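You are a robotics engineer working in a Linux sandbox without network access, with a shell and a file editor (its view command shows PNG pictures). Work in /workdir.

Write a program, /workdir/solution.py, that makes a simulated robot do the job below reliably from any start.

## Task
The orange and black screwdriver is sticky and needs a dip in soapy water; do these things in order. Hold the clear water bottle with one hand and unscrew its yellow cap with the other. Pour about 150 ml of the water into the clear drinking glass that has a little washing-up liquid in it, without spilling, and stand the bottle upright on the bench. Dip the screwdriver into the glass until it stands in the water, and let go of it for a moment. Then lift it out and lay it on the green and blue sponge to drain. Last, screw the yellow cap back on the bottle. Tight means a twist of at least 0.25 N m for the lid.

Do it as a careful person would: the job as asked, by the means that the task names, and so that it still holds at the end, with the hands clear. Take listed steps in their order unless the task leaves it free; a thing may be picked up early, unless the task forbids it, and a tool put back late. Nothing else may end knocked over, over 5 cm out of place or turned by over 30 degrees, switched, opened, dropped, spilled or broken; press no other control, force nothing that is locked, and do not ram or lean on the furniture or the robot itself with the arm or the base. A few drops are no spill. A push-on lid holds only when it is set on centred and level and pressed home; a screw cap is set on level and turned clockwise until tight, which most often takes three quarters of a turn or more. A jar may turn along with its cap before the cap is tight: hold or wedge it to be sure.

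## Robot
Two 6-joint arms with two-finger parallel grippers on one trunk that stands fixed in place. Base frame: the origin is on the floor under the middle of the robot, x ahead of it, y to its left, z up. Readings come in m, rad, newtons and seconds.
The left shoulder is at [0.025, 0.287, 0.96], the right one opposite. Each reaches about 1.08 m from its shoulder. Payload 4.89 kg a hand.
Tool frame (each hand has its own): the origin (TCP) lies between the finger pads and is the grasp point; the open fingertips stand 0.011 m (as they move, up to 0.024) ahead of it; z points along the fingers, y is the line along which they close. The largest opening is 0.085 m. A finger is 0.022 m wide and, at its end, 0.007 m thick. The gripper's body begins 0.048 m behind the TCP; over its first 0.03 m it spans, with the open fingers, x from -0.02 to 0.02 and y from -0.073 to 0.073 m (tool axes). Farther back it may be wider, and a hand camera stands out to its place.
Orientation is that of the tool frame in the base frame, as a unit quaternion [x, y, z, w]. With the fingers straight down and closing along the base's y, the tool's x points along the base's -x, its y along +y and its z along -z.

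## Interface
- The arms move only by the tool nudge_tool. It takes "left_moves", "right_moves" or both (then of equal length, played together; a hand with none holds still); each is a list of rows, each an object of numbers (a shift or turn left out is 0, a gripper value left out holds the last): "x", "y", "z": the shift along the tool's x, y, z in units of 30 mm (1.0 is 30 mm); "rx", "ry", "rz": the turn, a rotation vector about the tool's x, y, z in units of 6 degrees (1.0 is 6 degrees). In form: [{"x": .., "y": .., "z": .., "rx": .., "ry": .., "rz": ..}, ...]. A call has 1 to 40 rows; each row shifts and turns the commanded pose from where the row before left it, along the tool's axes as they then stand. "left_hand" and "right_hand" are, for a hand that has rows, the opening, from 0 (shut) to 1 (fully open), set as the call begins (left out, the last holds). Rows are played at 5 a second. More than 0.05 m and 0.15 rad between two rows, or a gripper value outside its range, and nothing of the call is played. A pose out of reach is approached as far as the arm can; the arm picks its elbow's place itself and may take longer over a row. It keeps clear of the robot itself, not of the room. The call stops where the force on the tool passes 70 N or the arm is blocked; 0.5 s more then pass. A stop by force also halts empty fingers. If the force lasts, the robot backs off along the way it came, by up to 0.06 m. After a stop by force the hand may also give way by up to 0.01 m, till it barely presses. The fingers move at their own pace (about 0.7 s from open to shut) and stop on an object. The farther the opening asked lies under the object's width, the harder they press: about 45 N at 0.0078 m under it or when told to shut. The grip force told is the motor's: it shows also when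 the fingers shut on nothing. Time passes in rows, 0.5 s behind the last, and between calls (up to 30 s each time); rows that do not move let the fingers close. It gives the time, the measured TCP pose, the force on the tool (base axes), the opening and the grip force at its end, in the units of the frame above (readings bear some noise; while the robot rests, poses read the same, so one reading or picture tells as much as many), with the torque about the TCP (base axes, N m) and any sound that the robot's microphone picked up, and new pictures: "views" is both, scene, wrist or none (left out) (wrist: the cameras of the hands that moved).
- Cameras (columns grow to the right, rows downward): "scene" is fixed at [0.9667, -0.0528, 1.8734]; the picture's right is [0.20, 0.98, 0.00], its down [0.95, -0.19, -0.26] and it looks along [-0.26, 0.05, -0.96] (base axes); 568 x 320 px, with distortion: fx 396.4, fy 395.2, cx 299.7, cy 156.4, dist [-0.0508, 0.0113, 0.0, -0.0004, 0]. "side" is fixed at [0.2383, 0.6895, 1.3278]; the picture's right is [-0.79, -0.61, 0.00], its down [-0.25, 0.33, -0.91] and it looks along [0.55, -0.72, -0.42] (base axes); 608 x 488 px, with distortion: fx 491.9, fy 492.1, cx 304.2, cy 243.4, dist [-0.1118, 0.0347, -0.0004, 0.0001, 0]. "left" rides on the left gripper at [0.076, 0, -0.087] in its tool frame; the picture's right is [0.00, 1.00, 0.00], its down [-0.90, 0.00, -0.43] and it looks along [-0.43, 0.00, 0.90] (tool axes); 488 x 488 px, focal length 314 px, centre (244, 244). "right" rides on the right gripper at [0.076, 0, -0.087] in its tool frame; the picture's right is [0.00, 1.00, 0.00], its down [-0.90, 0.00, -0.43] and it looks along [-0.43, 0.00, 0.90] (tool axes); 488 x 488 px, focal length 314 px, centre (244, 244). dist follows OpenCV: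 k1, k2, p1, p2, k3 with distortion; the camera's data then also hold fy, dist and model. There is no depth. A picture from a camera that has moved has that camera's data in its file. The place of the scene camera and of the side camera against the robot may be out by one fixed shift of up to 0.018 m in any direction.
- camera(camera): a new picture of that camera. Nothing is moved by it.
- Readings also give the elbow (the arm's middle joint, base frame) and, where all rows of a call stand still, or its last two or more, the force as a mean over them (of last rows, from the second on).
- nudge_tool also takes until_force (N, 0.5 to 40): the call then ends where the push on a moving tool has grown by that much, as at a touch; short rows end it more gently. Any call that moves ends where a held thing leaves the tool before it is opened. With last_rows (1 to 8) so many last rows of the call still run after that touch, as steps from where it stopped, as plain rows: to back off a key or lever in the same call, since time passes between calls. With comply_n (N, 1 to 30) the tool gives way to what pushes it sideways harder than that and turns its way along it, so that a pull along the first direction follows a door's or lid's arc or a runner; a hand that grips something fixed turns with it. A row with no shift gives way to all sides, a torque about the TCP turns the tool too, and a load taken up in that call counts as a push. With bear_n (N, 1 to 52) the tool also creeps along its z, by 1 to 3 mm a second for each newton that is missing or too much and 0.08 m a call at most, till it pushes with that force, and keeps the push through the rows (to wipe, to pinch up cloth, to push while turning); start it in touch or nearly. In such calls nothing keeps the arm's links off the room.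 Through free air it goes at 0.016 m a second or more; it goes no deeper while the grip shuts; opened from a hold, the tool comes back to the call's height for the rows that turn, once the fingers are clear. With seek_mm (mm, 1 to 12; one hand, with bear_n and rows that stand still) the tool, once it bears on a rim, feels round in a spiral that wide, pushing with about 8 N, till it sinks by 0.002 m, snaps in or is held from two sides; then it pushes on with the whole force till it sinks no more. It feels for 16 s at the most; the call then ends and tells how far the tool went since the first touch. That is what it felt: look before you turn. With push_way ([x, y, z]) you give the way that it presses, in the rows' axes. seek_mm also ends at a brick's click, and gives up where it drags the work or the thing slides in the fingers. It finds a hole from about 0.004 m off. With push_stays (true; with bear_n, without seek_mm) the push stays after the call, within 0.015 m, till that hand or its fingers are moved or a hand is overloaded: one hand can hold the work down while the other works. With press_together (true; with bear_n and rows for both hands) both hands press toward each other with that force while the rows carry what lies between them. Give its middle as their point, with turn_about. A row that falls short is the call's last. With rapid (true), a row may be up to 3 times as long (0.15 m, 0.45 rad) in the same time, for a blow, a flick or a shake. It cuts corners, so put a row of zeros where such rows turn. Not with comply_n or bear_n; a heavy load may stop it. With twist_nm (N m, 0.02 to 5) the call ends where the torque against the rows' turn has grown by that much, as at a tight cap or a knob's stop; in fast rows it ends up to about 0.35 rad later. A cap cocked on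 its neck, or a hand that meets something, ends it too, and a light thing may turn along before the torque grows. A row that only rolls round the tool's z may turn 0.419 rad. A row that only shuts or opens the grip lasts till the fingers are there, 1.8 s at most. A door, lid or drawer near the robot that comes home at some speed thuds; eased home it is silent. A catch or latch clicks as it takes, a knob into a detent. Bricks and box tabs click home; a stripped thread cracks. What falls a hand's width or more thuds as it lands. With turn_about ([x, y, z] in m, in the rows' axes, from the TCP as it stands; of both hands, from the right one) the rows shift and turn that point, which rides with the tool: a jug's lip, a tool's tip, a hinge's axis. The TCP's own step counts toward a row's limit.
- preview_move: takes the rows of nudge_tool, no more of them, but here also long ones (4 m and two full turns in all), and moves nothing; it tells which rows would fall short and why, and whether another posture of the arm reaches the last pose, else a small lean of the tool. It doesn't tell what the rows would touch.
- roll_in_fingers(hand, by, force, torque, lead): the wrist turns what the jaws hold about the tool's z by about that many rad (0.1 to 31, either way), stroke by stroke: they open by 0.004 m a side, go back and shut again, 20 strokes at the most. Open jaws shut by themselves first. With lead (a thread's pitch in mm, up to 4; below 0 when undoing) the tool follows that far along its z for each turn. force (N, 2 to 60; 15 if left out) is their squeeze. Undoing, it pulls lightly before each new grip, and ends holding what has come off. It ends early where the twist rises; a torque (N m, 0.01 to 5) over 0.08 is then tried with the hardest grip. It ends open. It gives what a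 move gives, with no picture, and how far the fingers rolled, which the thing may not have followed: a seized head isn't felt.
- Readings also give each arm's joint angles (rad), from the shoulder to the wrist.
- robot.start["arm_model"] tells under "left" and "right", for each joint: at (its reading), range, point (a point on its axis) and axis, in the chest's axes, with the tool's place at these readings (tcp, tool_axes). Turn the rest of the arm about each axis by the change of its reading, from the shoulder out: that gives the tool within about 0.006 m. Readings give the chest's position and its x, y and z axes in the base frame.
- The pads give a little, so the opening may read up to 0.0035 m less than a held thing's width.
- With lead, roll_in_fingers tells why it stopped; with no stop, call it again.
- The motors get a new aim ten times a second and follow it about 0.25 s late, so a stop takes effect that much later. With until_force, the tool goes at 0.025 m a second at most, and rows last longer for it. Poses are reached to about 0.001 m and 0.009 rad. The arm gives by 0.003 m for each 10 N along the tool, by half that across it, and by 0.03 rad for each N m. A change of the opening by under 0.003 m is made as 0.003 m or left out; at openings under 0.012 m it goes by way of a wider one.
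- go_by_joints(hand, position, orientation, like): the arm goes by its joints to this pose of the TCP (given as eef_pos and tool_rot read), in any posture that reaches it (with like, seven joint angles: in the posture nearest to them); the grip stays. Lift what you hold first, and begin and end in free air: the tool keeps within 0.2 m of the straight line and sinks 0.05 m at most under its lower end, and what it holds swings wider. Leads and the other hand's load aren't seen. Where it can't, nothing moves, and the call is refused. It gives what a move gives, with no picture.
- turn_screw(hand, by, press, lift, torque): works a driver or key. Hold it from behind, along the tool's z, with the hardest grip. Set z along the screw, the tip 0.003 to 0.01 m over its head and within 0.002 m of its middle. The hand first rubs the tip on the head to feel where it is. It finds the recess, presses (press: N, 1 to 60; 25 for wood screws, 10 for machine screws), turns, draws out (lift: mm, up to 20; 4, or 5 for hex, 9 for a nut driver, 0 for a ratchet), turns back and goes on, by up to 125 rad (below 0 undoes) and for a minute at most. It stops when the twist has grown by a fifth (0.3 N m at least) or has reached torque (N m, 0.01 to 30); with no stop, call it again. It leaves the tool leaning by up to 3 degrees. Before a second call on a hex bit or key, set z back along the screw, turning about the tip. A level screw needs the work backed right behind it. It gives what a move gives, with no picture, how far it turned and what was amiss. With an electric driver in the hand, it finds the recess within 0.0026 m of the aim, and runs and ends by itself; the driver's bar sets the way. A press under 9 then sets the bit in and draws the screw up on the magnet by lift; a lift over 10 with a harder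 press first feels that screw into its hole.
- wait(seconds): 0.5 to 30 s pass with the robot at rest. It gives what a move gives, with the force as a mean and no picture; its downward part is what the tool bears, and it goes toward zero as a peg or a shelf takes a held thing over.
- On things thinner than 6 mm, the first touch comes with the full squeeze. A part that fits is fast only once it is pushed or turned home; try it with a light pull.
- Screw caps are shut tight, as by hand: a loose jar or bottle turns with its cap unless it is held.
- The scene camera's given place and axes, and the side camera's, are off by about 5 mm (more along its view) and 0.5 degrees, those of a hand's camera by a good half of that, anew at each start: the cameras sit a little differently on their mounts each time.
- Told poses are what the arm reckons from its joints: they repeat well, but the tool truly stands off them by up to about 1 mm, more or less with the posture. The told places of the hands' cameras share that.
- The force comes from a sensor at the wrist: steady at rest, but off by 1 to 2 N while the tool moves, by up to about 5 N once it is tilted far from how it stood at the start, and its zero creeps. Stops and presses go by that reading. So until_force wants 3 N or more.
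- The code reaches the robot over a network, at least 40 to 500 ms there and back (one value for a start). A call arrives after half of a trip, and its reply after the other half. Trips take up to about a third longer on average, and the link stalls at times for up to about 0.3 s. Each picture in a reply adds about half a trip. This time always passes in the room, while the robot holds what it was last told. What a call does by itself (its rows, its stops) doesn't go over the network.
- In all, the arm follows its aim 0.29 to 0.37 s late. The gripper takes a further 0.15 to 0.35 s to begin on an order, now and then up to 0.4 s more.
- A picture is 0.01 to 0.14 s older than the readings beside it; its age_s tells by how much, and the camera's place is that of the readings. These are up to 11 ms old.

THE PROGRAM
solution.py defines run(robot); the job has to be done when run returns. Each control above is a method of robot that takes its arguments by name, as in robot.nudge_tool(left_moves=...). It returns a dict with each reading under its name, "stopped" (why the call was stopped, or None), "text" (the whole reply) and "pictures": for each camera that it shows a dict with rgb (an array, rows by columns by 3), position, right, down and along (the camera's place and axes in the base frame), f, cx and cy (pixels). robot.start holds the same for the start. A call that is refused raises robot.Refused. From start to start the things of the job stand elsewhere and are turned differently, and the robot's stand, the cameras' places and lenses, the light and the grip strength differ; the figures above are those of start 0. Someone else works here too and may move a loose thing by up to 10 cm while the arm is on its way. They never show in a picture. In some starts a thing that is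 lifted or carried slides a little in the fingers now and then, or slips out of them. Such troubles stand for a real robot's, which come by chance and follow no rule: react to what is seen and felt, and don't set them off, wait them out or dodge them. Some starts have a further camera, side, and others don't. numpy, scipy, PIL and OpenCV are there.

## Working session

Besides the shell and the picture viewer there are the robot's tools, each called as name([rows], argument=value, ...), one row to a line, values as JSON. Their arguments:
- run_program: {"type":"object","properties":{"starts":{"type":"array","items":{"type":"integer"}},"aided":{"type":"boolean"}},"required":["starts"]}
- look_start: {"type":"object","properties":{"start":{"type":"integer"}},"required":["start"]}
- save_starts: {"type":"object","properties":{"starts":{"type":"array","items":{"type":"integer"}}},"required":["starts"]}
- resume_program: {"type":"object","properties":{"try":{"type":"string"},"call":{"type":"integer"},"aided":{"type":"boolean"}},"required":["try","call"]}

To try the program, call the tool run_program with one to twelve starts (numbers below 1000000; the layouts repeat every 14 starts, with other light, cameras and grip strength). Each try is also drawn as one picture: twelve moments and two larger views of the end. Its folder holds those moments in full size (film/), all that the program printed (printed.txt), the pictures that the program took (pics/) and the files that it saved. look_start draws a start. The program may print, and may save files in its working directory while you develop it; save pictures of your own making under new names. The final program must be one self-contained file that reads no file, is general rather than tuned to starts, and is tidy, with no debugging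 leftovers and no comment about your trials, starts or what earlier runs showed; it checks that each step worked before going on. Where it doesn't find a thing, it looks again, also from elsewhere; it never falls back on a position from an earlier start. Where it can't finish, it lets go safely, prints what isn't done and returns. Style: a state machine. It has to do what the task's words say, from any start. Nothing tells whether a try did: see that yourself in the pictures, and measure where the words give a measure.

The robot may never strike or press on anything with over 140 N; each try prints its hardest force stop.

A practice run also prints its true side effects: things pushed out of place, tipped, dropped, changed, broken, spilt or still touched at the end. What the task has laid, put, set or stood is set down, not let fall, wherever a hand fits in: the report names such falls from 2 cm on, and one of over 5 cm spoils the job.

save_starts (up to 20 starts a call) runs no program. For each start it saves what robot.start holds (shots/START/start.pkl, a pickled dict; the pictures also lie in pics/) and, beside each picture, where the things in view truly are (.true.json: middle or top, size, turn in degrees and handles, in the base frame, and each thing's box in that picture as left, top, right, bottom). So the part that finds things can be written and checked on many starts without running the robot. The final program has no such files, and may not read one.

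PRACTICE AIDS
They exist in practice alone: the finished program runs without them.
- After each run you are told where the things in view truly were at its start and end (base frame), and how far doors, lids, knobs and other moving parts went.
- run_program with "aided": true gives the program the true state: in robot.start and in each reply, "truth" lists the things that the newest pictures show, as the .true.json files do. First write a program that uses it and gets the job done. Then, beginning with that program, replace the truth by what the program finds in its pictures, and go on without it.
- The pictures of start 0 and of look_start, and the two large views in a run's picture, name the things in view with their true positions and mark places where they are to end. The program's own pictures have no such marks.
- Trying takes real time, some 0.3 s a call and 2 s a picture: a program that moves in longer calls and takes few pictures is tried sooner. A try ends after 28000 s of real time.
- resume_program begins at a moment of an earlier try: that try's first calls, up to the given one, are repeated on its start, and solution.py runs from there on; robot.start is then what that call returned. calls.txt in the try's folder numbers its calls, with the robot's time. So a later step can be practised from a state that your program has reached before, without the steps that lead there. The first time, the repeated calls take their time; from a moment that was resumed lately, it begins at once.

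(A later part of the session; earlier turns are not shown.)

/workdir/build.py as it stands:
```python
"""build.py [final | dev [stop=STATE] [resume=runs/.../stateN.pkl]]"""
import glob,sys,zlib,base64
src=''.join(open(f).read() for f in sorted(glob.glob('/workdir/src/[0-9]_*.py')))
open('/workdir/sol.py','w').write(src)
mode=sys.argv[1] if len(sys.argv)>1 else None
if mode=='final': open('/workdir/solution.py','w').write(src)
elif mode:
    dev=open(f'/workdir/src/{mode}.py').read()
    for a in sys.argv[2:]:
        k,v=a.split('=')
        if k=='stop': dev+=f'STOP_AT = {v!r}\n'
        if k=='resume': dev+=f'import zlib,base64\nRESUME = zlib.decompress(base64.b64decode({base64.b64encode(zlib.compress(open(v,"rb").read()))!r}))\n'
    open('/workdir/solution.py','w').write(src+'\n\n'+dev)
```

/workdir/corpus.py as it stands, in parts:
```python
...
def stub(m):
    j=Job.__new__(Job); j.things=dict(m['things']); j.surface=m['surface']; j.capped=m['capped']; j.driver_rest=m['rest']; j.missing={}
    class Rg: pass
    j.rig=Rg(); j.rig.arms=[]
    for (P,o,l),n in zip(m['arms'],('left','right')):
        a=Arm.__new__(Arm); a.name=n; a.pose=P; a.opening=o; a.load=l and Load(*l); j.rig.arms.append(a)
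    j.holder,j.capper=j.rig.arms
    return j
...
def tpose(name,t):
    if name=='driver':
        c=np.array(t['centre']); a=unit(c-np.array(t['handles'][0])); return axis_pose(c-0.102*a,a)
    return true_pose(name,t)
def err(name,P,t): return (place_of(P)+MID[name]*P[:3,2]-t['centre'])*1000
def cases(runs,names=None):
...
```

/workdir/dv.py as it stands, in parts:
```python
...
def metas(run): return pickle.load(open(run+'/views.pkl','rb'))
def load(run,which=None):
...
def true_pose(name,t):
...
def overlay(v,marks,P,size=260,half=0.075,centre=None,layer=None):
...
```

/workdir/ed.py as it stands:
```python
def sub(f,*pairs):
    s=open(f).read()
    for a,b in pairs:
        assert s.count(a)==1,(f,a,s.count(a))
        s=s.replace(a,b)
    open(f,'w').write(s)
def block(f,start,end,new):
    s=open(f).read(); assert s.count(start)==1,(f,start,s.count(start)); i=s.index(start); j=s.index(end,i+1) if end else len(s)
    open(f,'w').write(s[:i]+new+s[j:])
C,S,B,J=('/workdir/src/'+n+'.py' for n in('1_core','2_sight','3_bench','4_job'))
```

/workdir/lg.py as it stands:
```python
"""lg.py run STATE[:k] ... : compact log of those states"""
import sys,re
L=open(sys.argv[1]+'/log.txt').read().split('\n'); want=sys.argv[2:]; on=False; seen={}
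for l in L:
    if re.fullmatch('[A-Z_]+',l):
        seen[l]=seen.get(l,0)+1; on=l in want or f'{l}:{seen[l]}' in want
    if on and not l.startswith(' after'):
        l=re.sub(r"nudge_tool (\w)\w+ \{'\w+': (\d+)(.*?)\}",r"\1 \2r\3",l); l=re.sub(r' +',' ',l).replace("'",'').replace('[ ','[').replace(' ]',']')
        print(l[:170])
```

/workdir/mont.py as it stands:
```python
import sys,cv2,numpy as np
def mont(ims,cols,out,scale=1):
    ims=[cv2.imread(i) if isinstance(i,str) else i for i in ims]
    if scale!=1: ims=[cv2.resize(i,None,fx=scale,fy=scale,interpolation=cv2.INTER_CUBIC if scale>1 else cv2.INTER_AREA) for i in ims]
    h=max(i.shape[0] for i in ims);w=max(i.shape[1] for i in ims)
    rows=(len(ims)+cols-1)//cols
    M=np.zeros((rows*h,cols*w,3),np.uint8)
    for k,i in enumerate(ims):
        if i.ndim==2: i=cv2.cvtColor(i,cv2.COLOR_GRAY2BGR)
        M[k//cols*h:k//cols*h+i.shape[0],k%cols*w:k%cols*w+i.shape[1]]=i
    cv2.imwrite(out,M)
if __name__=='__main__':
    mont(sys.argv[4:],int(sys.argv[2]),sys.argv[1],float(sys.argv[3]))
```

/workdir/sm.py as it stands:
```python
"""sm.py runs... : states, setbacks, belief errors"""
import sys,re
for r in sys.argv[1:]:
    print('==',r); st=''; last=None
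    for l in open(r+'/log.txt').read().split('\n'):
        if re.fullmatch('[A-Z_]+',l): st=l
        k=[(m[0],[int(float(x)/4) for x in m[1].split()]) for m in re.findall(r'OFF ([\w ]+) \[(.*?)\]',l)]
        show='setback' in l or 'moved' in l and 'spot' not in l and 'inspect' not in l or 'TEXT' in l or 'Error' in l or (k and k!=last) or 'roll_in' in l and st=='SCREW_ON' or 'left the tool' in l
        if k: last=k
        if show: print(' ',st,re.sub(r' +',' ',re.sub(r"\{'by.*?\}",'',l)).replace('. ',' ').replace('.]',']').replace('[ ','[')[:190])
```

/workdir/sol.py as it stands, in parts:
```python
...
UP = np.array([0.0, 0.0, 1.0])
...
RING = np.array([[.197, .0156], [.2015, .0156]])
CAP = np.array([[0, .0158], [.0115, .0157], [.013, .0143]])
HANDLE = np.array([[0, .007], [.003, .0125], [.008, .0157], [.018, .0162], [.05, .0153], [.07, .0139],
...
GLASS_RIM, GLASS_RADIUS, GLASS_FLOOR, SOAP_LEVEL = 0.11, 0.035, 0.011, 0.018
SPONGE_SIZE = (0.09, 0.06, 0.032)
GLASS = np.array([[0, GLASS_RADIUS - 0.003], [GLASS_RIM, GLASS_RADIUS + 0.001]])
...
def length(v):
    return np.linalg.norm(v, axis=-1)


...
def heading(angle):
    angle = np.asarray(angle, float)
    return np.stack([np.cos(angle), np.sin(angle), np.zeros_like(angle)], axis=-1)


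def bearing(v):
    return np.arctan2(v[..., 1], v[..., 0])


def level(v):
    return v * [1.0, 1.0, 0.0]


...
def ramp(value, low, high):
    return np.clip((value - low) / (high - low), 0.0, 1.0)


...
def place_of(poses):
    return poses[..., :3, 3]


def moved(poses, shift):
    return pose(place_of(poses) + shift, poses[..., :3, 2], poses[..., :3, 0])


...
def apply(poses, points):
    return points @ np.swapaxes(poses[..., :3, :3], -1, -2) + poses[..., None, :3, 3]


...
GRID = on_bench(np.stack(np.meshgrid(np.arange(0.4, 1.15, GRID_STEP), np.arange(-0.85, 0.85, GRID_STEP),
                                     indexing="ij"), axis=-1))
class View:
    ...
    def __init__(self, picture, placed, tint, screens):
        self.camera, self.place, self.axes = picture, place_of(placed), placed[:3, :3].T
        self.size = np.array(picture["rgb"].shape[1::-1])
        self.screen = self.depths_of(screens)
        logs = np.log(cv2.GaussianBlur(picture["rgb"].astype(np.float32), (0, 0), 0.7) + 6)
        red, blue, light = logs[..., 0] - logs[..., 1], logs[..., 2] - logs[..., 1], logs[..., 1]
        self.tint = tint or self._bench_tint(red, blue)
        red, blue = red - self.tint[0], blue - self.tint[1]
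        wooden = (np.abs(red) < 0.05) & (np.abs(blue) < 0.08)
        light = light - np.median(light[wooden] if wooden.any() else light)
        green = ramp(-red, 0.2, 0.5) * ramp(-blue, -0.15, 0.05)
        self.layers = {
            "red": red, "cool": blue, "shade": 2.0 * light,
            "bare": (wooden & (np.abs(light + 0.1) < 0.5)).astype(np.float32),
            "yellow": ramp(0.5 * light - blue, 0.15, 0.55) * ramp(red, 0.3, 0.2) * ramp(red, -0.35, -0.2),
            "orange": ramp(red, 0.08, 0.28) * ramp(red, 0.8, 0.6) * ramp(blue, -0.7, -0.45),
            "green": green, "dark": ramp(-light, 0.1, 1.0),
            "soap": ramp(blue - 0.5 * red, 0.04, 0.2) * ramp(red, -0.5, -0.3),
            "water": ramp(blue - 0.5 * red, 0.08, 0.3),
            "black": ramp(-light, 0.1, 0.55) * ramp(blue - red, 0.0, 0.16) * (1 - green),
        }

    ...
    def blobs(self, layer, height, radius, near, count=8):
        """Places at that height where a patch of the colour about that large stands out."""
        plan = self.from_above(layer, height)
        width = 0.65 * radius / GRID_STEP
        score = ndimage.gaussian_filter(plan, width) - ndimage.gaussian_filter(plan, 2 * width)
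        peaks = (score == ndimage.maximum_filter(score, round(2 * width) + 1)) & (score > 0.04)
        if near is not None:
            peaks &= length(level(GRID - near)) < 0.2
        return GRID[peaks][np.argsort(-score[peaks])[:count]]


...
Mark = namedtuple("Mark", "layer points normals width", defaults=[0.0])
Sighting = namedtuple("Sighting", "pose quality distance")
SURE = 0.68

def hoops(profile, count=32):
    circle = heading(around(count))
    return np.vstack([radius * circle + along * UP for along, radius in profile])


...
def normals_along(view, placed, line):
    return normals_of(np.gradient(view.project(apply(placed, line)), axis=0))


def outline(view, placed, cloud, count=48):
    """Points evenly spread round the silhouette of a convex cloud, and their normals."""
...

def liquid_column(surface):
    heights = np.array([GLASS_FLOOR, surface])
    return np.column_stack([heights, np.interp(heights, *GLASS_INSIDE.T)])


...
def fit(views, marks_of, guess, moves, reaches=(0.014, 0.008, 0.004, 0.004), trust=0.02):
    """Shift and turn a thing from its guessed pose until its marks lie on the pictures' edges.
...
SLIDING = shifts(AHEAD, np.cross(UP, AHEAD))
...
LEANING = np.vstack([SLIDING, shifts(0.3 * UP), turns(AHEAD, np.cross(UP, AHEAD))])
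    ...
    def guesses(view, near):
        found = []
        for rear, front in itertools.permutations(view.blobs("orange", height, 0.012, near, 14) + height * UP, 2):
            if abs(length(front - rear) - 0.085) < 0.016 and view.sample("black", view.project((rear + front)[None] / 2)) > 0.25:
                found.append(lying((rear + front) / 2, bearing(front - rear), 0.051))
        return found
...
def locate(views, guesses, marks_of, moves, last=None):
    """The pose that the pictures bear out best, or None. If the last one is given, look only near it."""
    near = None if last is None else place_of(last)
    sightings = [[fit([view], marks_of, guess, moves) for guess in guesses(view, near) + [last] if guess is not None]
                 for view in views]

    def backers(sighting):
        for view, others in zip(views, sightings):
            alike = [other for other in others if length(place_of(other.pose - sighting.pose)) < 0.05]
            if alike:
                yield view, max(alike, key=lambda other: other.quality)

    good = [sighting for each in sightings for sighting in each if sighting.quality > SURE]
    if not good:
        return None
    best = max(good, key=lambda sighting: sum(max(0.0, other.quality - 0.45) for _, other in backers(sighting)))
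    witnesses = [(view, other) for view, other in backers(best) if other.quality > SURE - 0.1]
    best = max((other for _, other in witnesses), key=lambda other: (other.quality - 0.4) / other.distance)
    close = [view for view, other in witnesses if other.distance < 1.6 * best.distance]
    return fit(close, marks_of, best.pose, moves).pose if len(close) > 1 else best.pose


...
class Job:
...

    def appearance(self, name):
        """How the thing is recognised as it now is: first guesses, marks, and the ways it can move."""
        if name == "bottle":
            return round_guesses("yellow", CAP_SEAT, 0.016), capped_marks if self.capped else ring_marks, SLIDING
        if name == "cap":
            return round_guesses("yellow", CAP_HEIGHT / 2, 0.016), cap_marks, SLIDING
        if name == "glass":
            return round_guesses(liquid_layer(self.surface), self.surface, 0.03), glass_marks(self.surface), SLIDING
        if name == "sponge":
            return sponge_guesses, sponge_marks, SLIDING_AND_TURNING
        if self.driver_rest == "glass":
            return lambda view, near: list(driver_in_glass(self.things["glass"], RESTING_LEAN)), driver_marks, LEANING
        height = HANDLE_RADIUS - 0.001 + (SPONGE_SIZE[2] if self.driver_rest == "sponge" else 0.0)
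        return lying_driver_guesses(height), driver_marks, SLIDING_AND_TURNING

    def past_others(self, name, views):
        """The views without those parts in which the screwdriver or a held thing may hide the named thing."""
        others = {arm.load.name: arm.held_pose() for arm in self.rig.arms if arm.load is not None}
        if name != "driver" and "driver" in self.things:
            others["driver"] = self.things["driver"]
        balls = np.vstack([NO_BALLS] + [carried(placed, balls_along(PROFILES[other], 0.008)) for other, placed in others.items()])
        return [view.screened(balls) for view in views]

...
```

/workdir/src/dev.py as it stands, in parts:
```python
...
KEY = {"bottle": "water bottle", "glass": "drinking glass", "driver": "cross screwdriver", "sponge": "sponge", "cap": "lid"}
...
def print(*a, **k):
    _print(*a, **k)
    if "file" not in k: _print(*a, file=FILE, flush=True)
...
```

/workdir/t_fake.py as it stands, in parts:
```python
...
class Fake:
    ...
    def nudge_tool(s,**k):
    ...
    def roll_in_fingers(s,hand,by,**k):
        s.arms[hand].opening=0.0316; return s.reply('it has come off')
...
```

View /workdir/v/a.png

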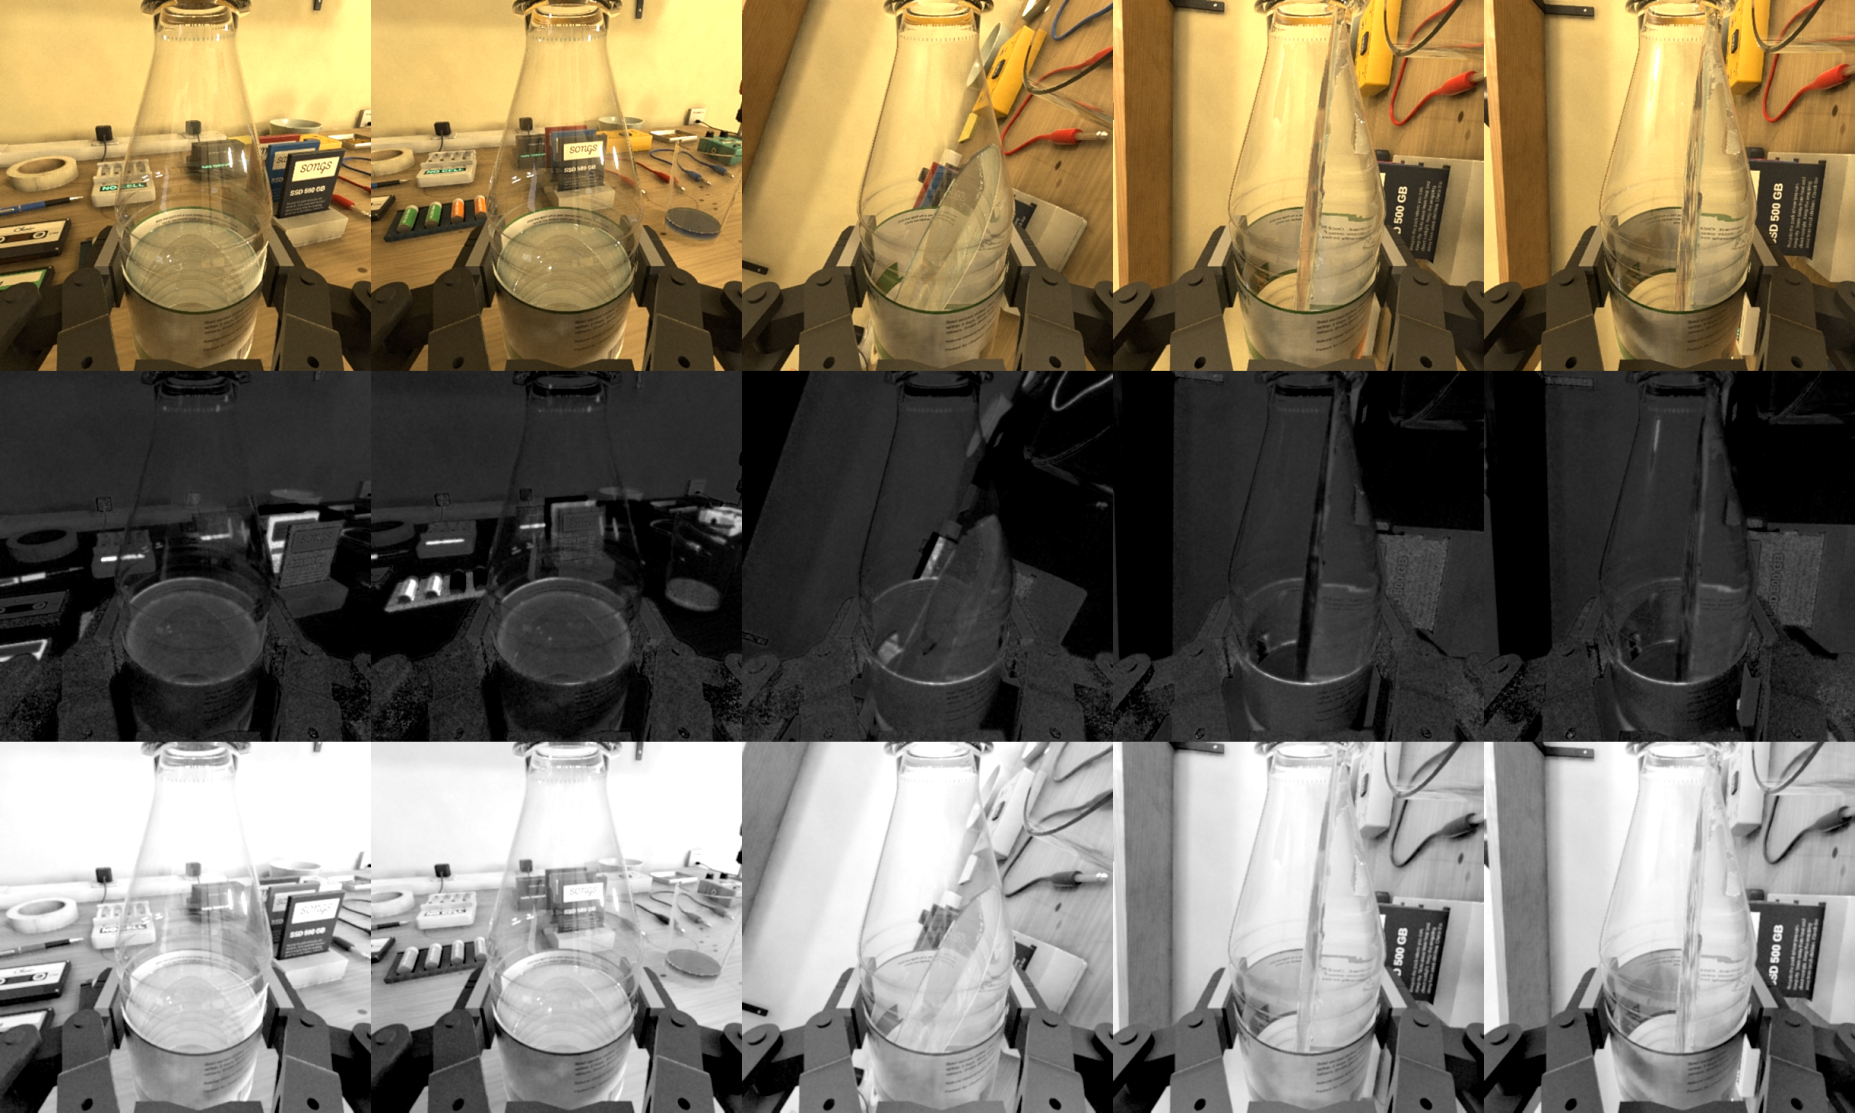

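```bash
cd /workdir && for s in 100 101 102 103 104 105 106 107; do grep -a "inspect [cd]" runs/012_start$s/log.txt | sed "s/  */ /g; s/^/$s/" | cut -c1-170; done; python3 lg.py runs/012_start100 SCREW_ON; grep -a -A1 "roll_in" runs/012_*/log.txt | grep -a rolled | sed 's/  */ /g' | cut -c1-200
```

```text
100 inspect driver True moved [-0.9 0.3 -0.1] deg 0.8 before err [-3.3 2.8 2. ] tilt 100 after err [-3. 2.6 1.6] tilt 100
100 inspect driver True moved [-1.7 -1. 2.3] deg 0.8 before err [2.9 2.8 3. ] tilt 166 after err [1.1 1.7 6.7] tilt 166
100 inspect cap True moved [-1.4 0. 4.3] deg 0.0 before err [-0.5 0.2 -5.6] tilt 1 after err [-2. 0.2 -1.3] tilt 1
101 inspect driver True moved [-0.5 -0.1 0.7] deg 0.9 before err [ 3.5 -0.1 2.6] tilt 75 after err [ 4.6 -0.2 2.9] tilt 75
101 inspect driver True moved [-2. 1.2 3.3] deg 0.5 before err [ 5. -2.5 -6.2] tilt 5 after err [ 2.9 -1.2 -2. ] tilt 5
101 inspect cap True moved [0. 0. 0.] deg 0.0 before err [-1.1 0.9 0.2] tilt 0 after err [-1.1 0.9 0.2] tilt 0
102 inspect driver True moved [-0.7 0.1 -0.4] deg 0.3 before err [ 3.5 -1.7 1.7] tilt 75 after err [ 3.4 -1.7 1.2] tilt 75
102 inspect driver True moved [-1.4 2. 2.3] deg 1.5 before err [ 2.6 -4. -6.5] tilt 12 after err [ 1.1 -1.9 -1.6] tilt 12
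102 inspect cap True moved [0. 0. 0.] deg 0.0 before err [-0.8 -0.9 0.3] tilt 0 after err [-0.8 -0.9 0.3] tilt 0
103 inspect driver True moved [-0. 0.1 0.6] deg 1.2 before err [2.1 3.4 3.3] tilt 77 after err [3.6 5. 3.5] tilt 77
103 inspect driver True moved [-0.1 0.2 0.4] deg 0.2 before err [-1.6 -1.6 -2. ] tilt 56 after err [-1.7 -1.4 -1.2] tilt 56
103 inspect cap True moved [0. 0. 0.] deg 0.0 before err [-0.7 0.7 -0.7] tilt 0 after err [-0.7 0.7 -0.7] tilt 0
104 inspect driver True moved [-1.1 0. 0.4] deg 1.1 before err [ 3.4 -1.3 2.5] tilt 73 after err [ 4.2 -1.3 2.4] tilt 73
104 inspect driver True moved [-1.7 -2.1 2.2] deg 0.9 before err [ 2.3 5.5 -3.4] tilt 7 after err [0.6 3.3 0.3] tilt 7
104 inspect cap True moved [0. 0. 0.] deg 0.0 before err [-0.8 -0.2 -2.1] tilt 0 after err [-0.8 -0.2 -2.1] tilt 0
105 inspect driver True moved [-1.6 -0.9 2.5] deg 3.3 before err [ 0.7 -0.5 2.3] tilt 76 after err [4.4 0.8 3.6] tilt 76
105 inspect driver True moved [-0.8 -2.9 2.9] deg 1.1 before err [-0.4 4.7 -2.4] tilt 21 after err [-1.2 1.8 2.4] tilt 21
105 inspect cap True moved [0. 0. 0.] deg 0.0 before err [-1.2 1.2 -0.2] tilt 0 after err [-1.2 1.2 -0.2] tilt 0
106 inspect driver True moved [ 0.1 0.1 -0.6] deg 0.7 before err [-0.4 1.6 1.3] tilt 74 after err [-0.3 3. 0.3] tilt 74
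106 inspect driver False moved [0. 0. 0.] deg 0.0 before err [-3. 3.7 3. ] tilt 161 after err [-3. 3.7 3. ] tilt 161
106 inspect cap True moved [0. 0. 0.] deg 0.0 before err [-1.8 0.9 -0.4] tilt 0 after err [-1.8 0.9 -0.4] tilt 0
107 inspect driver True moved [-1. -1.1 2.3] deg 1.4 before err [ 2.7 1.1 -0.6] tilt 73 after err [3.4 1.6 1.1] tilt 73
SCREW_ON
 #230 t=576.2 r 30r [0.6387 0.0795 1.0381] F [-0.6 -1.1 0.6] w 0.0312 
 view 61 right
 locate q [0.92]
 spot bottle [0.6423 0.0801 0.75] moved [2.9 0.5 0.] err [1.3 1.1 -0.5] tilt 0
 #232 t=582.9 r 25r [0.6425 0.0792 1.0368] F [-0.5 -0.8 0.4] w 0.0312 
 view 62 right OFF held cap [-1. 0. -6.] tilt 1 vs 0
 locate q [0.87]
 spot bottle [0.6392 0.0781 0.75] moved [-3.2 -2. 0.] err [-1.8 -0.9 -0.5] tilt 0
 view 63 right OFF held cap [-1. 0. -6.] tilt 1 vs 0
 inspect cap True moved [-1.4 0. 4.3] deg 0.0 before err [-0.5 0.2 -5.6] tilt 1 after err [-2. 0.2 -1.3] tilt 1
 #235 t=586.5 r 7r, until_force: 5.0 [0.6421 0.0796 1.0023] F [-0.7 -0.5 0.4] w 0.0312 
 #236 t=590.2 r 23r, until_force: 4.0 [0.6423 0.0798 0.9826] F [-0.2 -0.2 1.5] w 0.0312 stopped in row 13 (right hand): the force on the tool changed by as much as was as
 #237 t=633.1 roll_in_fingers right {by: 14, force: 40, torque: 0.45, lead: 3} [0.6414 0.0797 0.9787] F [0.2 -0.2 0.2] w 0.0463 the twist at the wrist rose to the torque 
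 {fingers rolled: 9.687, strokes: 5} [0.0, 0.01, -0.02] [-0.2, -0.58, 0.53] [-0.5, -2.5, -4.3]
 #238 t=634.5 r 1r, right_hand: 0.7058823529411764 [0.6414 0.0797 0.9787] F [0.1 -0.3 0.4] w 0.0605 
 #239 t=636.9 r 7r [0.641 0.0799 1.0392] F [0. -0.3 0.1] w 0.0605 
runs/012_start100/log.txt- {'fingers rolled': -6.283, 'strokes': 3} [0.06, -0.07, -0.02] [-0.42, -0.47, 0.43] [-0.7, -2.4, -4.5]
runs/012_start100/log.txt- {'fingers rolled': 9.687, 'strokes': 5} [0.0, 0.01, -0.02] [-0.2, -0.58, 0.53] [-0.5, -2.5, -4.3]
runs/012_start101/log.txt- {'fingers rolled': -6.283, 'strokes': 3} [0.02, -0.13, 0.0] [-0.22, -0.38, -0.38] [1.8, 1.3, -3.4]
runs/012_start101/log.txt- {'fingers rolled': 4.119, 'strokes': 3} [-0.31, -0.04, 0.02] [-0.37, -0.16, -0.07] [0.3, -0.9, -2.2]
runs/012_start102/log.txt- {'fingers rolled': -6.807, 'strokes': 3} [0.0, 0.13, -0.01] [0.05, 0.14, -0.03] [0.6, 0.8, 1.8]
runs/012_start102/log.txt- {'fingers rolled': 4.485, 'strokes': 3} [0.02, 0.04, 0.01] [0.04, 0.14, -0.16] [0.5, 0.5, 2.3]
runs/012_start103/log.txt- {'fingers rolled': -6.283, 'strokes': 3} [-0.17, 0.06, -0.02] [0.05, 0.02, -0.23] [-0.9, 2.8, 0.1]
runs/012_start103/log.txt- {'fingers rolled': 4.73, 'strokes': 4} [-0.02, -0.03, -0.02] [-0.02, -0.01, 0.01] [-1.9, 1.4, 0.2]
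runs/012_start104/log.txt- {'fingers rolled': -6.458, 'strokes': 3} [0.08, -0.03, 0.0] [0.07, 0.1, -0.29] [0.9, 1.7, 1.3]
runs/012_start104/log.txt- {'fingers rolled': 4.014, 'strokes': 3} [-0.05, -0.05, 0.01] [0.06, 0.07, -0.32] [0.5, 1.7, 0.8]
runs/012_start105/log.txt- {'fingers rolled': -6.283, 'strokes': 3} [-0.05, -0.09, 0.0] [0.17, 0.22, 0.04] [1.7, -1.9, 1.8]
runs/012_start105/log.txt- {'fingers rolled': 4.084, 'strokes': 3} [-0.03, -0.03, -0.01] [0.2, 0.1, -0.27] [2.3, -1.5, 1.3]
runs/012_start106/log.txt- {'fingers rolled': -6.283, 'strokes': 3} [0.13, -0.15, -0.01] [-0.04, 0.12, 0.01] [-1.5, 0.9, -0.2]
runs/012_start106/log.txt- {'fingers rolled': 4.328, 'strokes': 3} [0.05, -0.15, 0.03] [-0.04, 0.1, -0.07] [-0.8, 2.5, -0.1]
runs/012_start107/log.txt- {'fingers rolled': -6.283, 'strokes': 3} [-0.06, -0.05, -0.01] [-0.21, -0.1, 0.16] [-3.8, 1.4, -0.4]
```

```bash
cd /workdir && python3 - <<'E'
from dv import *
L=metas('runs/012_start101')
for m in (L[8],L[-2],L[-1]): print(m['state'],m['truth'].get('lid'))
E
grep -n "roll_in" runs/012_start101/calls.txt | cut -c1-200; python3 lg.py runs/012_start101 SCREW_ON | tail -6
cat > solution.py <<'E'
import numpy as np
def run(robot):
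    def show(tag,r): print(tag,np.round(r['right_eef_pos'],4),'F',r['right_wrist_force'],'T',r['right_ft_torque'],'w',r['right_grip_width'],'LT',r['left_ft_torque'][2],r['stopped'] or '')
    r=robot.nudge_tool(right_moves=[{'x':0}],right_hand=0.0); show('grip',r)
    for i in range(8):
        r=robot.nudge_tool(right_moves=[{'rz':-0.15},{'x':0}]); show(f'-{0.9*(i+1):.1f}deg',r)
    for i in range(3):
        r=robot.nudge_tool(right_moves=[{'rz':-0.8},{'x':0}]); show('-4.8',r)
    tot=0.38
    for i in range(12):
        r=robot.roll_in_fingers(hand='right',by=-0.6,force=40,torque=1.5,lead=-3); tot-=r.get('fingers rolled',0); show(f'{tot:.2f}',r)
        if r['stopped'] and 'come off' in r['stopped']: break
E
```

```text
HOLD_BOTTLE {'name': 'lid', 'centre': [0.673, 0.114, 0.96], 'size': [0.032, 0.032, 0.013], 'yaw': 172.0, 'tilt': 0, 'foot_top_z': [0.953, 0.967]}
SCREW_ON {'name': 'lid', 'centre': [0.674, -0.322, 1.02], 'size': [0.032, 0.032, 0.013], 'yaw': -98.0, 'tilt': 0, 'foot_top_z': [1.014, 1.027]}
CLEAR_HANDS {'name': 'lid', 'centre': [0.672, -0.319, 0.96], 'size': [0.032, 0.032, 0.013], 'yaw': -15.0, 'tilt': 0, 'foot_top_z': [0.953, 0.966]}
29:29 89.6 s roll_in_fingers
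217:217 493.9 s roll_in_fingers
 #215 t=472.1 r 8r, until_force: 5.0 [0.6729 -0.3214 1.0027] F [0. 0.3 1.6] w 0.0311 
 #216 t=475.5 r 23r, until_force: 4.0 [0.6724 -0.3208 0.9805] F [-1. 0.8 2.6] w 0.0311 stopped in row 14 (right hand): the force on the tool changed by as much as was ask
 #217 t=493.9 roll_in_fingers right {by: 14, force: 40, torque: 0.45, lead: 3} [0.673 -0.3212 0.9778] F [-0.1 1.8 1.4] w 0.0464 the twist at the wrist rose to the torque 
 {fingers rolled: 4.119, strokes: 3} [-0.31, -0.04, 0.02] [-0.37, -0.16, -0.07] [0.3, -0.9, -2.2]
 #218 t=495.2 r 1r, right_hand: 0.7058823529411764 [0.673 -0.3212 0.9778] F [0. 1.7 1.5] w 0.0605 
 #219 t=497.2 r 7r [0.6726 -0.3212 1.038] F [-1.3 0.5 1.1] w 0.0605 
```

resume_program(try="runs/012_start101", call=217, aided=true)

```text
start 101: the program ran to its end; ended at 650 s after 24 calls; force stops 0; side effects: water is still touched; picture: runs/013_start101/film.png
truly, at the start (base frame, m): water bottle middle [0.673, 0.114, 0.856], turned 173.0 degrees; drinking glass middle [0.795, 0.015, 0.805], turned 122.0 degrees; repair bench top top [0.96, -0.07, 0.75], turned 0.0 degrees; cross screwdriver middle [0.67, -0.482, 0.765], turned 61.0 degrees; sponge middle [0.778, 0.366, 0.766]; lid middle [0.673, 0.114, 0.96], turned 173.0 degrees; solid state drive middle [0.896, -0.1, 0.804], turned -90.0 degrees; solid state drive middle [0.931, -0.1, 0.804], turned -90.0 degrees
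truly, at the end (base frame, m): water bottle middle [0.672, -0.32, 0.857], turned 165.0 degrees; drinking glass middle [0.795, 0.015, 0.805], turned 122.0 degrees; repair bench top top [0.96, -0.07, 0.75], turned 0.0 degrees; cross screwdriver middle [0.749, 0.385, 0.795], turned 150.0 degrees; sponge middle [0.778, 0.366, 0.766]; lid middle [0.673, -0.319, 0.963], turned 131.0 degrees; blue sending plug middle [0.936, -0.345, 0.757], turned -90.0 degrees; red return plug middle [0.936, -0.28, 0.757], turned -90.0 degrees; blue return plug middle [0.936, -0.42, 0.757], turned -90.0 degrees; red sending plug middle [0.936, -0.205, 0.757], turned -90.0 degrees; solid state drive middle [0.896, -0.1, 0.804], turned -90.0 degrees; solid state drive middle [0.931, -0.1, 0.804], turned -90.0 degrees; drive rack middle [0.93, -0.1, 0.764], turned -90.0 degrees; jack adapter middle [0.881, -0.589, 0.754], turned -30.0 degrees; solid state drive middle [0.966, -0.1, 0.804], turned -90.0 degrees; red patch lead middle [1.025, -0.234, 0.754]
truly, parts that move: tape rewind key slides from 0 (shut) to 4 (open) mm: -0 at the start, -0 to -0 on the way, -0 at the end; tape play key slides from 0 (shut) to 4 (open) mm: -0 at the start, -0 to -0 on the way, -0 at the end; tape stop key slides from 0 (shut) to 4 (open) mm: -0 at the start, -0 to -0 on the way, -0 at the end; tape volume knob turns from 0 (shut) to 270 (open) degrees: 0 at the start, 0 to 0 on the way, 0 at the end; echo mix knob turns from 0 (shut) to 270 (open) degrees: 0 at the start, 0 to 0 on the way, 0 at the end; echo time knob turns from 0 (shut) to 270 (open) degrees: 0 at the start, 0 to 0 on the way, 0 at the end; tape record key slides from 0 (shut) to 4 (open) mm: -0 at the start, -0 to -0 on the way,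 -0 at the end; dock copy key slides from 0 (shut) to 3 (open) mm: -0 at the start, -0 to -0 on the way, -0 at the end
grip [ 0.6719 -0.3201  0.9827] F [-0.5, 1.3, 1.9] T [-0.13, -0.13, 0.03] w 0.0317 LT -0.07 
-0.9deg [ 0.672  -0.32    0.9827] F [-0.3, 1.4, 1.7] T [-0.19, -0.11, -0.14] w 0.0317 LT 0.09 
-1.8deg [ 0.672  -0.32    0.9827] F [-0.1, 0.9, 1.3] T [-0.11, -0.1, -0.31] w 0.0317 LT 0.25 
-2.7deg [ 0.672  -0.32    0.9827] F [-0.1, 0.6, 1.2] T [-0.09, -0.07, -0.44] w 0.0317 LT 0.41 
-3.6deg [ 0.672  -0.32    0.9827] F [0.3, 0.6, 1.5] T [-0.1, 0.0, -0.45] w 0.0317 LT 0.41 
-4.5deg [ 0.672  -0.32    0.9827] F [0.2, 0.3, 1.8] T [-0.04, -0.01, -0.45] w 0.0317 LT 0.43 
-5.4deg [ 0.672  -0.32    0.9827] F [0.0, 0.6, 2.4] T [-0.11, -0.04, -0.45] w 0.0317 LT 0.41 
-6.3deg [ 0.6721 -0.32    0.9827] F [-0.1, 0.6, 1.5] T [-0.11, -0.05, -0.43] w 0.0317 LT 0.42 
-7.2deg [ 0.6721 -0.32    0.9827] F [-0.1, 0.1, 1.4] T [-0.05, -0.07, -0.45] w 0.0317 LT 0.41 
-4.8 [ 0.6721 -0.32    0.9828] F [-0.4, -0.3, 2.1] T [-0.03, -0.09, -0.36] w 0.0317 LT 0.32 
-4.8 [ 0.6721 -0.32    0.9828] F [-0.1, 1.0, 1.6] T [-0.16, -0.06, -0.27] w 0.0317 LT 0.28 
-4.8 [ 0.6721 -0.32    0.9829] F [-1.2, 0.5, 1.2] T [-0.13, -0.19, -0.15] w 0.0317 LT 0.13 
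0.97 [ 0.6718 -0.3204  0.9832] F [-1.0, 0.5, 0.5] T [-0.15, -0.2, 0.02] w 0.0472 LT -0.01 
1.57 [ 0.6722 -0.3206  0.9837] F [-0.1, 0.3, 0.9] T [-0.09, -0.02, -0.01] w 0.0472 LT -0.06 
2.16 [ 0.6724 -0.3205  0.9843] F [-0.5, 0.6, 1.9] T [-0.13, -0.12, 0.0] w 0.0472 LT -0.08 
2.75 [ 0.6725 -0.3199  0.9848] F [-0.7, 0.6, 0.9] T [-0.14, -0.14, -0.01] w 0.0472 LT -0.05 
3.34 [ 0.6729 -0.3196  0.9857] F [-1.1, 0.6, 1.3] T [-0.12, -0.19, -0.01] w 0.0472 LT -0.16 
3.94 [ 0.6732 -0.3201  0.9862] F [-1.1, 1.2, 1.4] T [-0.23, -0.18, 0.02] w 0.0464 LT -0.15 
4.53 [ 0.6735 -0.3197  0.9867] F [-1.1, 1.4, 0.8] T [-0.22, -0.21, 0.02] w 0.0472 LT -0.13 
5.12 [ 0.6731 -0.32    0.9874] F [-0.2, 0.4, 1.4] T [-0.1, -0.06, 0.0] w 0.0472 LT -0.07 
5.72 [ 0.673  -0.3197  0.9881] F [-0.6, 0.8, 1.5] T [-0.18, -0.13, -0.02] w 0.0468 LT -0.12 
6.31 [ 0.6729 -0.3197  0.9882] F [-0.5, 0.6, 1.7] T [-0.14, -0.1, 0.02] w 0.0468 LT -0.11 
6.90 [ 0.6734 -0.3199  0.9887] F [-0.5, 1.3, 0.3] T [-0.23, -0.07, -0.01] w 0.0468 LT -0.09 
7.50 [ 0.6733 -0.3199  0.989 ] F [-0.3, 0.2, 1.7] T [-0.09, -0.05, 0.0] w 0.0461 LT -0.11
```

```bash
cd /workdir
cat > e3.py <<'E'
from ed import *
sub(C,("SPONGE_SIZE = (0.09, 0.06, 0.032)","SPONGE_SIZE = (0.092, 0.0625, 0.032)"),
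("CAP = np.array","LABEL = np.array([[.061, .031], [.109, .031]])\nCAP = np.array"))
sub(S,('''            "black": ramp(-light, 0.1, 0.55) * ramp(blue - red, 0.0, 0.16) * (1 - green),
''','''            "pale": ramp(np.maximum(blue, 0) - red, 0.08, 0.3),
            "black": np.maximum(ramp(-light, 0.1, 0.55) * ramp(blue - red, 0.0, 0.16), ramp(-light, 0.6, 1.0)) * (1 - green),
'''),
('''def liquid_column(''','''def bottle_marks(neck_marks):
    """The standing bottle shows by its neck and by its white and green label."""
    return lambda view, placed: neck_marks(view, placed) + [Mark("pale", *outline(view, placed, hoops(LABEL), 28))]


def held_bottle_marks(view, placed):
    """The holding hand's camera sees the dark line round the top of the label."""
    facing = bearing(apply(np.linalg.inv(placed), view.place[None])[0])
    arcs = [LABEL[1, 1] * heading(facing + angles) + (LABEL[1, 0] - 0.0007) * UP
            for angles in (np.linspace(-1.2, 1.2, 32), np.linspace(-0.9, 0.9, 12) + math.pi)]
    return [Mark("shade", arc, normals_along(view, placed, arc), 0.0012) for arc in arcs]


def liquid_column('''),
("SURE = 0.68","SURE, FAMILIAR = 0.68, 0.2"),
('''    """The pose that the pictures bear out best, or None. If the last one is given, look only near it."""
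    near = None if last is None else place_of(last)
    sightings = [[fit([view], marks_of, guess, moves) for guess in guesses(view, near) + [last] if guess is not None]
                 for view in views]
''','''    """The pose that the pictures bear out best, or None.

    If the last known pose is given, look only near it, and take less proof that the thing is still there.
    """
    near = None if last is None else place_of(last)

    def sighted(view, guess):
        sighting = fit([view], marks_of, guess, moves)
        familiar = last is not None and length(place_of(sighting.pose) - near) < 0.025
        return sighting._replace(quality=sighting.quality + FAMILIAR * familiar)

    sightings = [[sighted(view, guess) for guess in guesses(view, near) + [last] if guess is not None] for view in views]
'''),
("length(level(GRID - near)) < 0.2","length(level(GRID - near)) < 0.14"))
sub(J,('''capped_marks if self.capped else ring_marks, SLIDING
''','''bottle_marks(self.neck_marks()), SLIDING
'''),('''    def appearance(self, name):''','''    def neck_marks(self):
        return capped_marks if self.capped else ring_marks

    def appearance(self, name):'''))
E
python3 e3.py && python3 build.py && cat > t_loc.py <<'E'
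"""t_loc.py runs.. : locate() on every spot call, from the believed pose and from displaced ones"""
from corpus import *
rng=np.random.default_rng(0); R={}
names=[a for a in sys.argv[1:] if a in KEY] or None
for r,name,vs,t in cases([a for a in sys.argv[1:] if a not in KEY],names):
    v,m=vs[-1]; j=stub(m); g,marks,moves=j.appearance(name); views=j.past_others(name,[v for v,m in vs]); last=m['things'][name]
    if name=='bottle' and m['state'] in('UNSCREW','SCREW_ON'): continue
    key=name+(' in '+m['rest'] if name=='driver' else ' capped' if name=='bottle' and m['capped'] else '')
    q=max(fit([v],marks,tpose(name,t),moves).quality for v in views)
    P=locate(views,g,marks,moves,last); e=np.nan if P is None else length(err(name,P,t))
    D=R.setdefault(key,dict(q=[],e=[],null=[],moved=[])); D['q'].append(q); D['e'].append(e)
    if not e<8 or q<0.6: print('  ',r,m['i'],key,m['state'],f'q {q:.2f} err {e:.1f}')
    if moves is not LEANING:
        for k in range(2):
            Q=moved(tpose(name,t) if name!='driver' else last,heading(rng.uniform(0,7))*rng.uniform(0.04,0.1))
            P=locate(views,g,marks,moves,Q); e=np.nan if P is None else length(err(name,P,t)); D['moved'].append(e)
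            s=max((fit([v],marks,Q,moves) for v in views),key=lambda s:s.quality)
            if length(err(name,s.pose,t))>15: D['null'].append(s.quality)
            if e>10: print('   MOVED',r,m['i'],key,f'err {e:.0f} null q {s.quality:.2f}')
for k,D in R.items():
    print(k,len(D['q']),'q',np.percentile(D['q'],[0,10,50]).round(2),'err',np.nanpercentile(D['e'],[50,90,100]).round(1),'lost',np.isnan(D['e']).sum(),'| null q',np.percentile(D['null'] or [0],[50,90,100]).round(2),'moved lost',np.isnan(D['moved']).sum(),'of',len(D['moved']))
E
(python3 t_loc.py runs/012_start10[0-3] > v/l1.txt & python3 t_loc.py runs/012_start10[4-7] > v/l2.txt; wait; cat v/l1.txt v/l2.txt)
```

```text
   runs/012_start100 51 driver in glass TAKE_DRIVER q 0.94 err 8.1
   runs/012_start101 36 driver in glass TAKE_DRIVER q 0.95 err 12.2
   runs/012_start101 38 driver in glass TAKE_DRIVER q 0.75 err 8.2
   runs/012_start103 43 bottle HOLD_BOTTLE q 0.72 err nan
bottle capped 20 q [0.64 0.72 0.79] err [1.7 2.5 2.9] lost 0 | null q [0.06 0.14 0.41] moved lost 2 of 40
cap 12 q [1. 1. 1.] err [1.4 1.8 1.9] lost 0 | null q [0.   0.   0.23] moved lost 0 of 24
glass 9 q [0.68 0.68 0.8 ] err [0.8 3.7 6.7] lost 0 | null q [0.18 0.28 0.43] moved lost 2 of 18
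bottle 21 q [0.64 0.68 0.79] err [1.6 2.2 3.2] lost 1 | null q [0.13 0.21 0.63] moved lost 6 of 42
driver in bench 10 q [0.76 0.78 0.8 ] err [3.9 4.8 4.8] lost 0 | null q [0.09 0.2  0.28] moved lost 7 of 20
driver in glass 13 q [0.75 0.79 0.91] err [ 5.6  8.1 12.2] lost 0 | null q [0. 0. 0.] moved lost 0 of 0
sponge 4 q [1. 1. 1.] err [1.2 1.8 2.1] lost 0 | null q [0.01 0.23 0.32] moved lost 0 of 8
driver in sponge 4 q [0.87 0.87 0.9 ] err [4.  6.8 7.9] lost 0 | null q [0.15 0.3  0.41] moved lost 2 of 8
   runs/012_start106 35 driver in glass TAKE_DRIVER q 0.96 err 9.0
bottle capped 19 q [0.62 0.74 0.81] err [1.1 2.  2.3] lost 0 | null q [0.05 0.14 0.3 ] moved lost 4 of 38
cap 12 q [1. 1. 1.] err [0.9 1.8 1.8] lost 0 | null q [0. 0. 0.] moved lost 0 of 24
glass 8 q [0.68 0.73 0.84] err [1.7 3.6 6.9] lost 0 | null q [0.2  0.28 0.28] moved lost 1 of 16
bottle 16 q [0.65 0.68 0.79] err [1.4 1.9 2.7] lost 0 | null q [0.07 0.14 0.37] moved lost 4 of 32
driver in bench 8 q [0.78 0.79 0.84] err [3.5 4.3 4.4] lost 0 | null q [0.06 0.18 0.28] moved lost 5 of 16
driver in glass 13 q [0.75 0.75 0.82] err [5.4 7.5 9. ] lost 0 | null q [0. 0. 0.] moved lost 0 of 0
sponge 8 q [0.96 0.97 0.98] err [1.2 1.8 2.6] lost 0 | null q [0.14 0.32 0.35] moved lost 0 of 16
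driver in sponge 3 q [0.7  0.76 0.97] err [4.  5.2 5.5] lost 0 | null q [0.15 0.34 0.4 ] moved lost 3 of 6
```

```bash
cd /workdir && cat > t_d.py <<'E'
from corpus import *
sel=[('runs/012_start100',[1,4,6,7,59,60]),('runs/012_start103',[26,43]),('runs/012_start107',[2,4,26]),('runs/012_start102',[45,50]),('runs/012_start105',[0,6]),('runs/012_start104',[1,4,7])]
ims=[]
for r,idx in sel:
    for v,m in load(r,idx):
        t=m['truth'].get('water bottle')
        if not t: continue
        j=stub(m); mk=j.appearance('bottle')[1]
        s=fit([v],mk,true_pose('bottle',t),SLIDING); P=s.pose; c=place_of(P)+0.13*UP
        im=np.vstack([overlay(v,mk,P,300,0.1,c),overlay(v,None,P,300,0.1,c,'pale')[60:]]); cv2.putText(im,f'{s.quality:.2f}',(5,20),0,0.7,(255,255,255),2); ims.append(im)
mont(ims,6,'v/a.png',1)
E
python3 t_d.py
```

```text
(no output)
```

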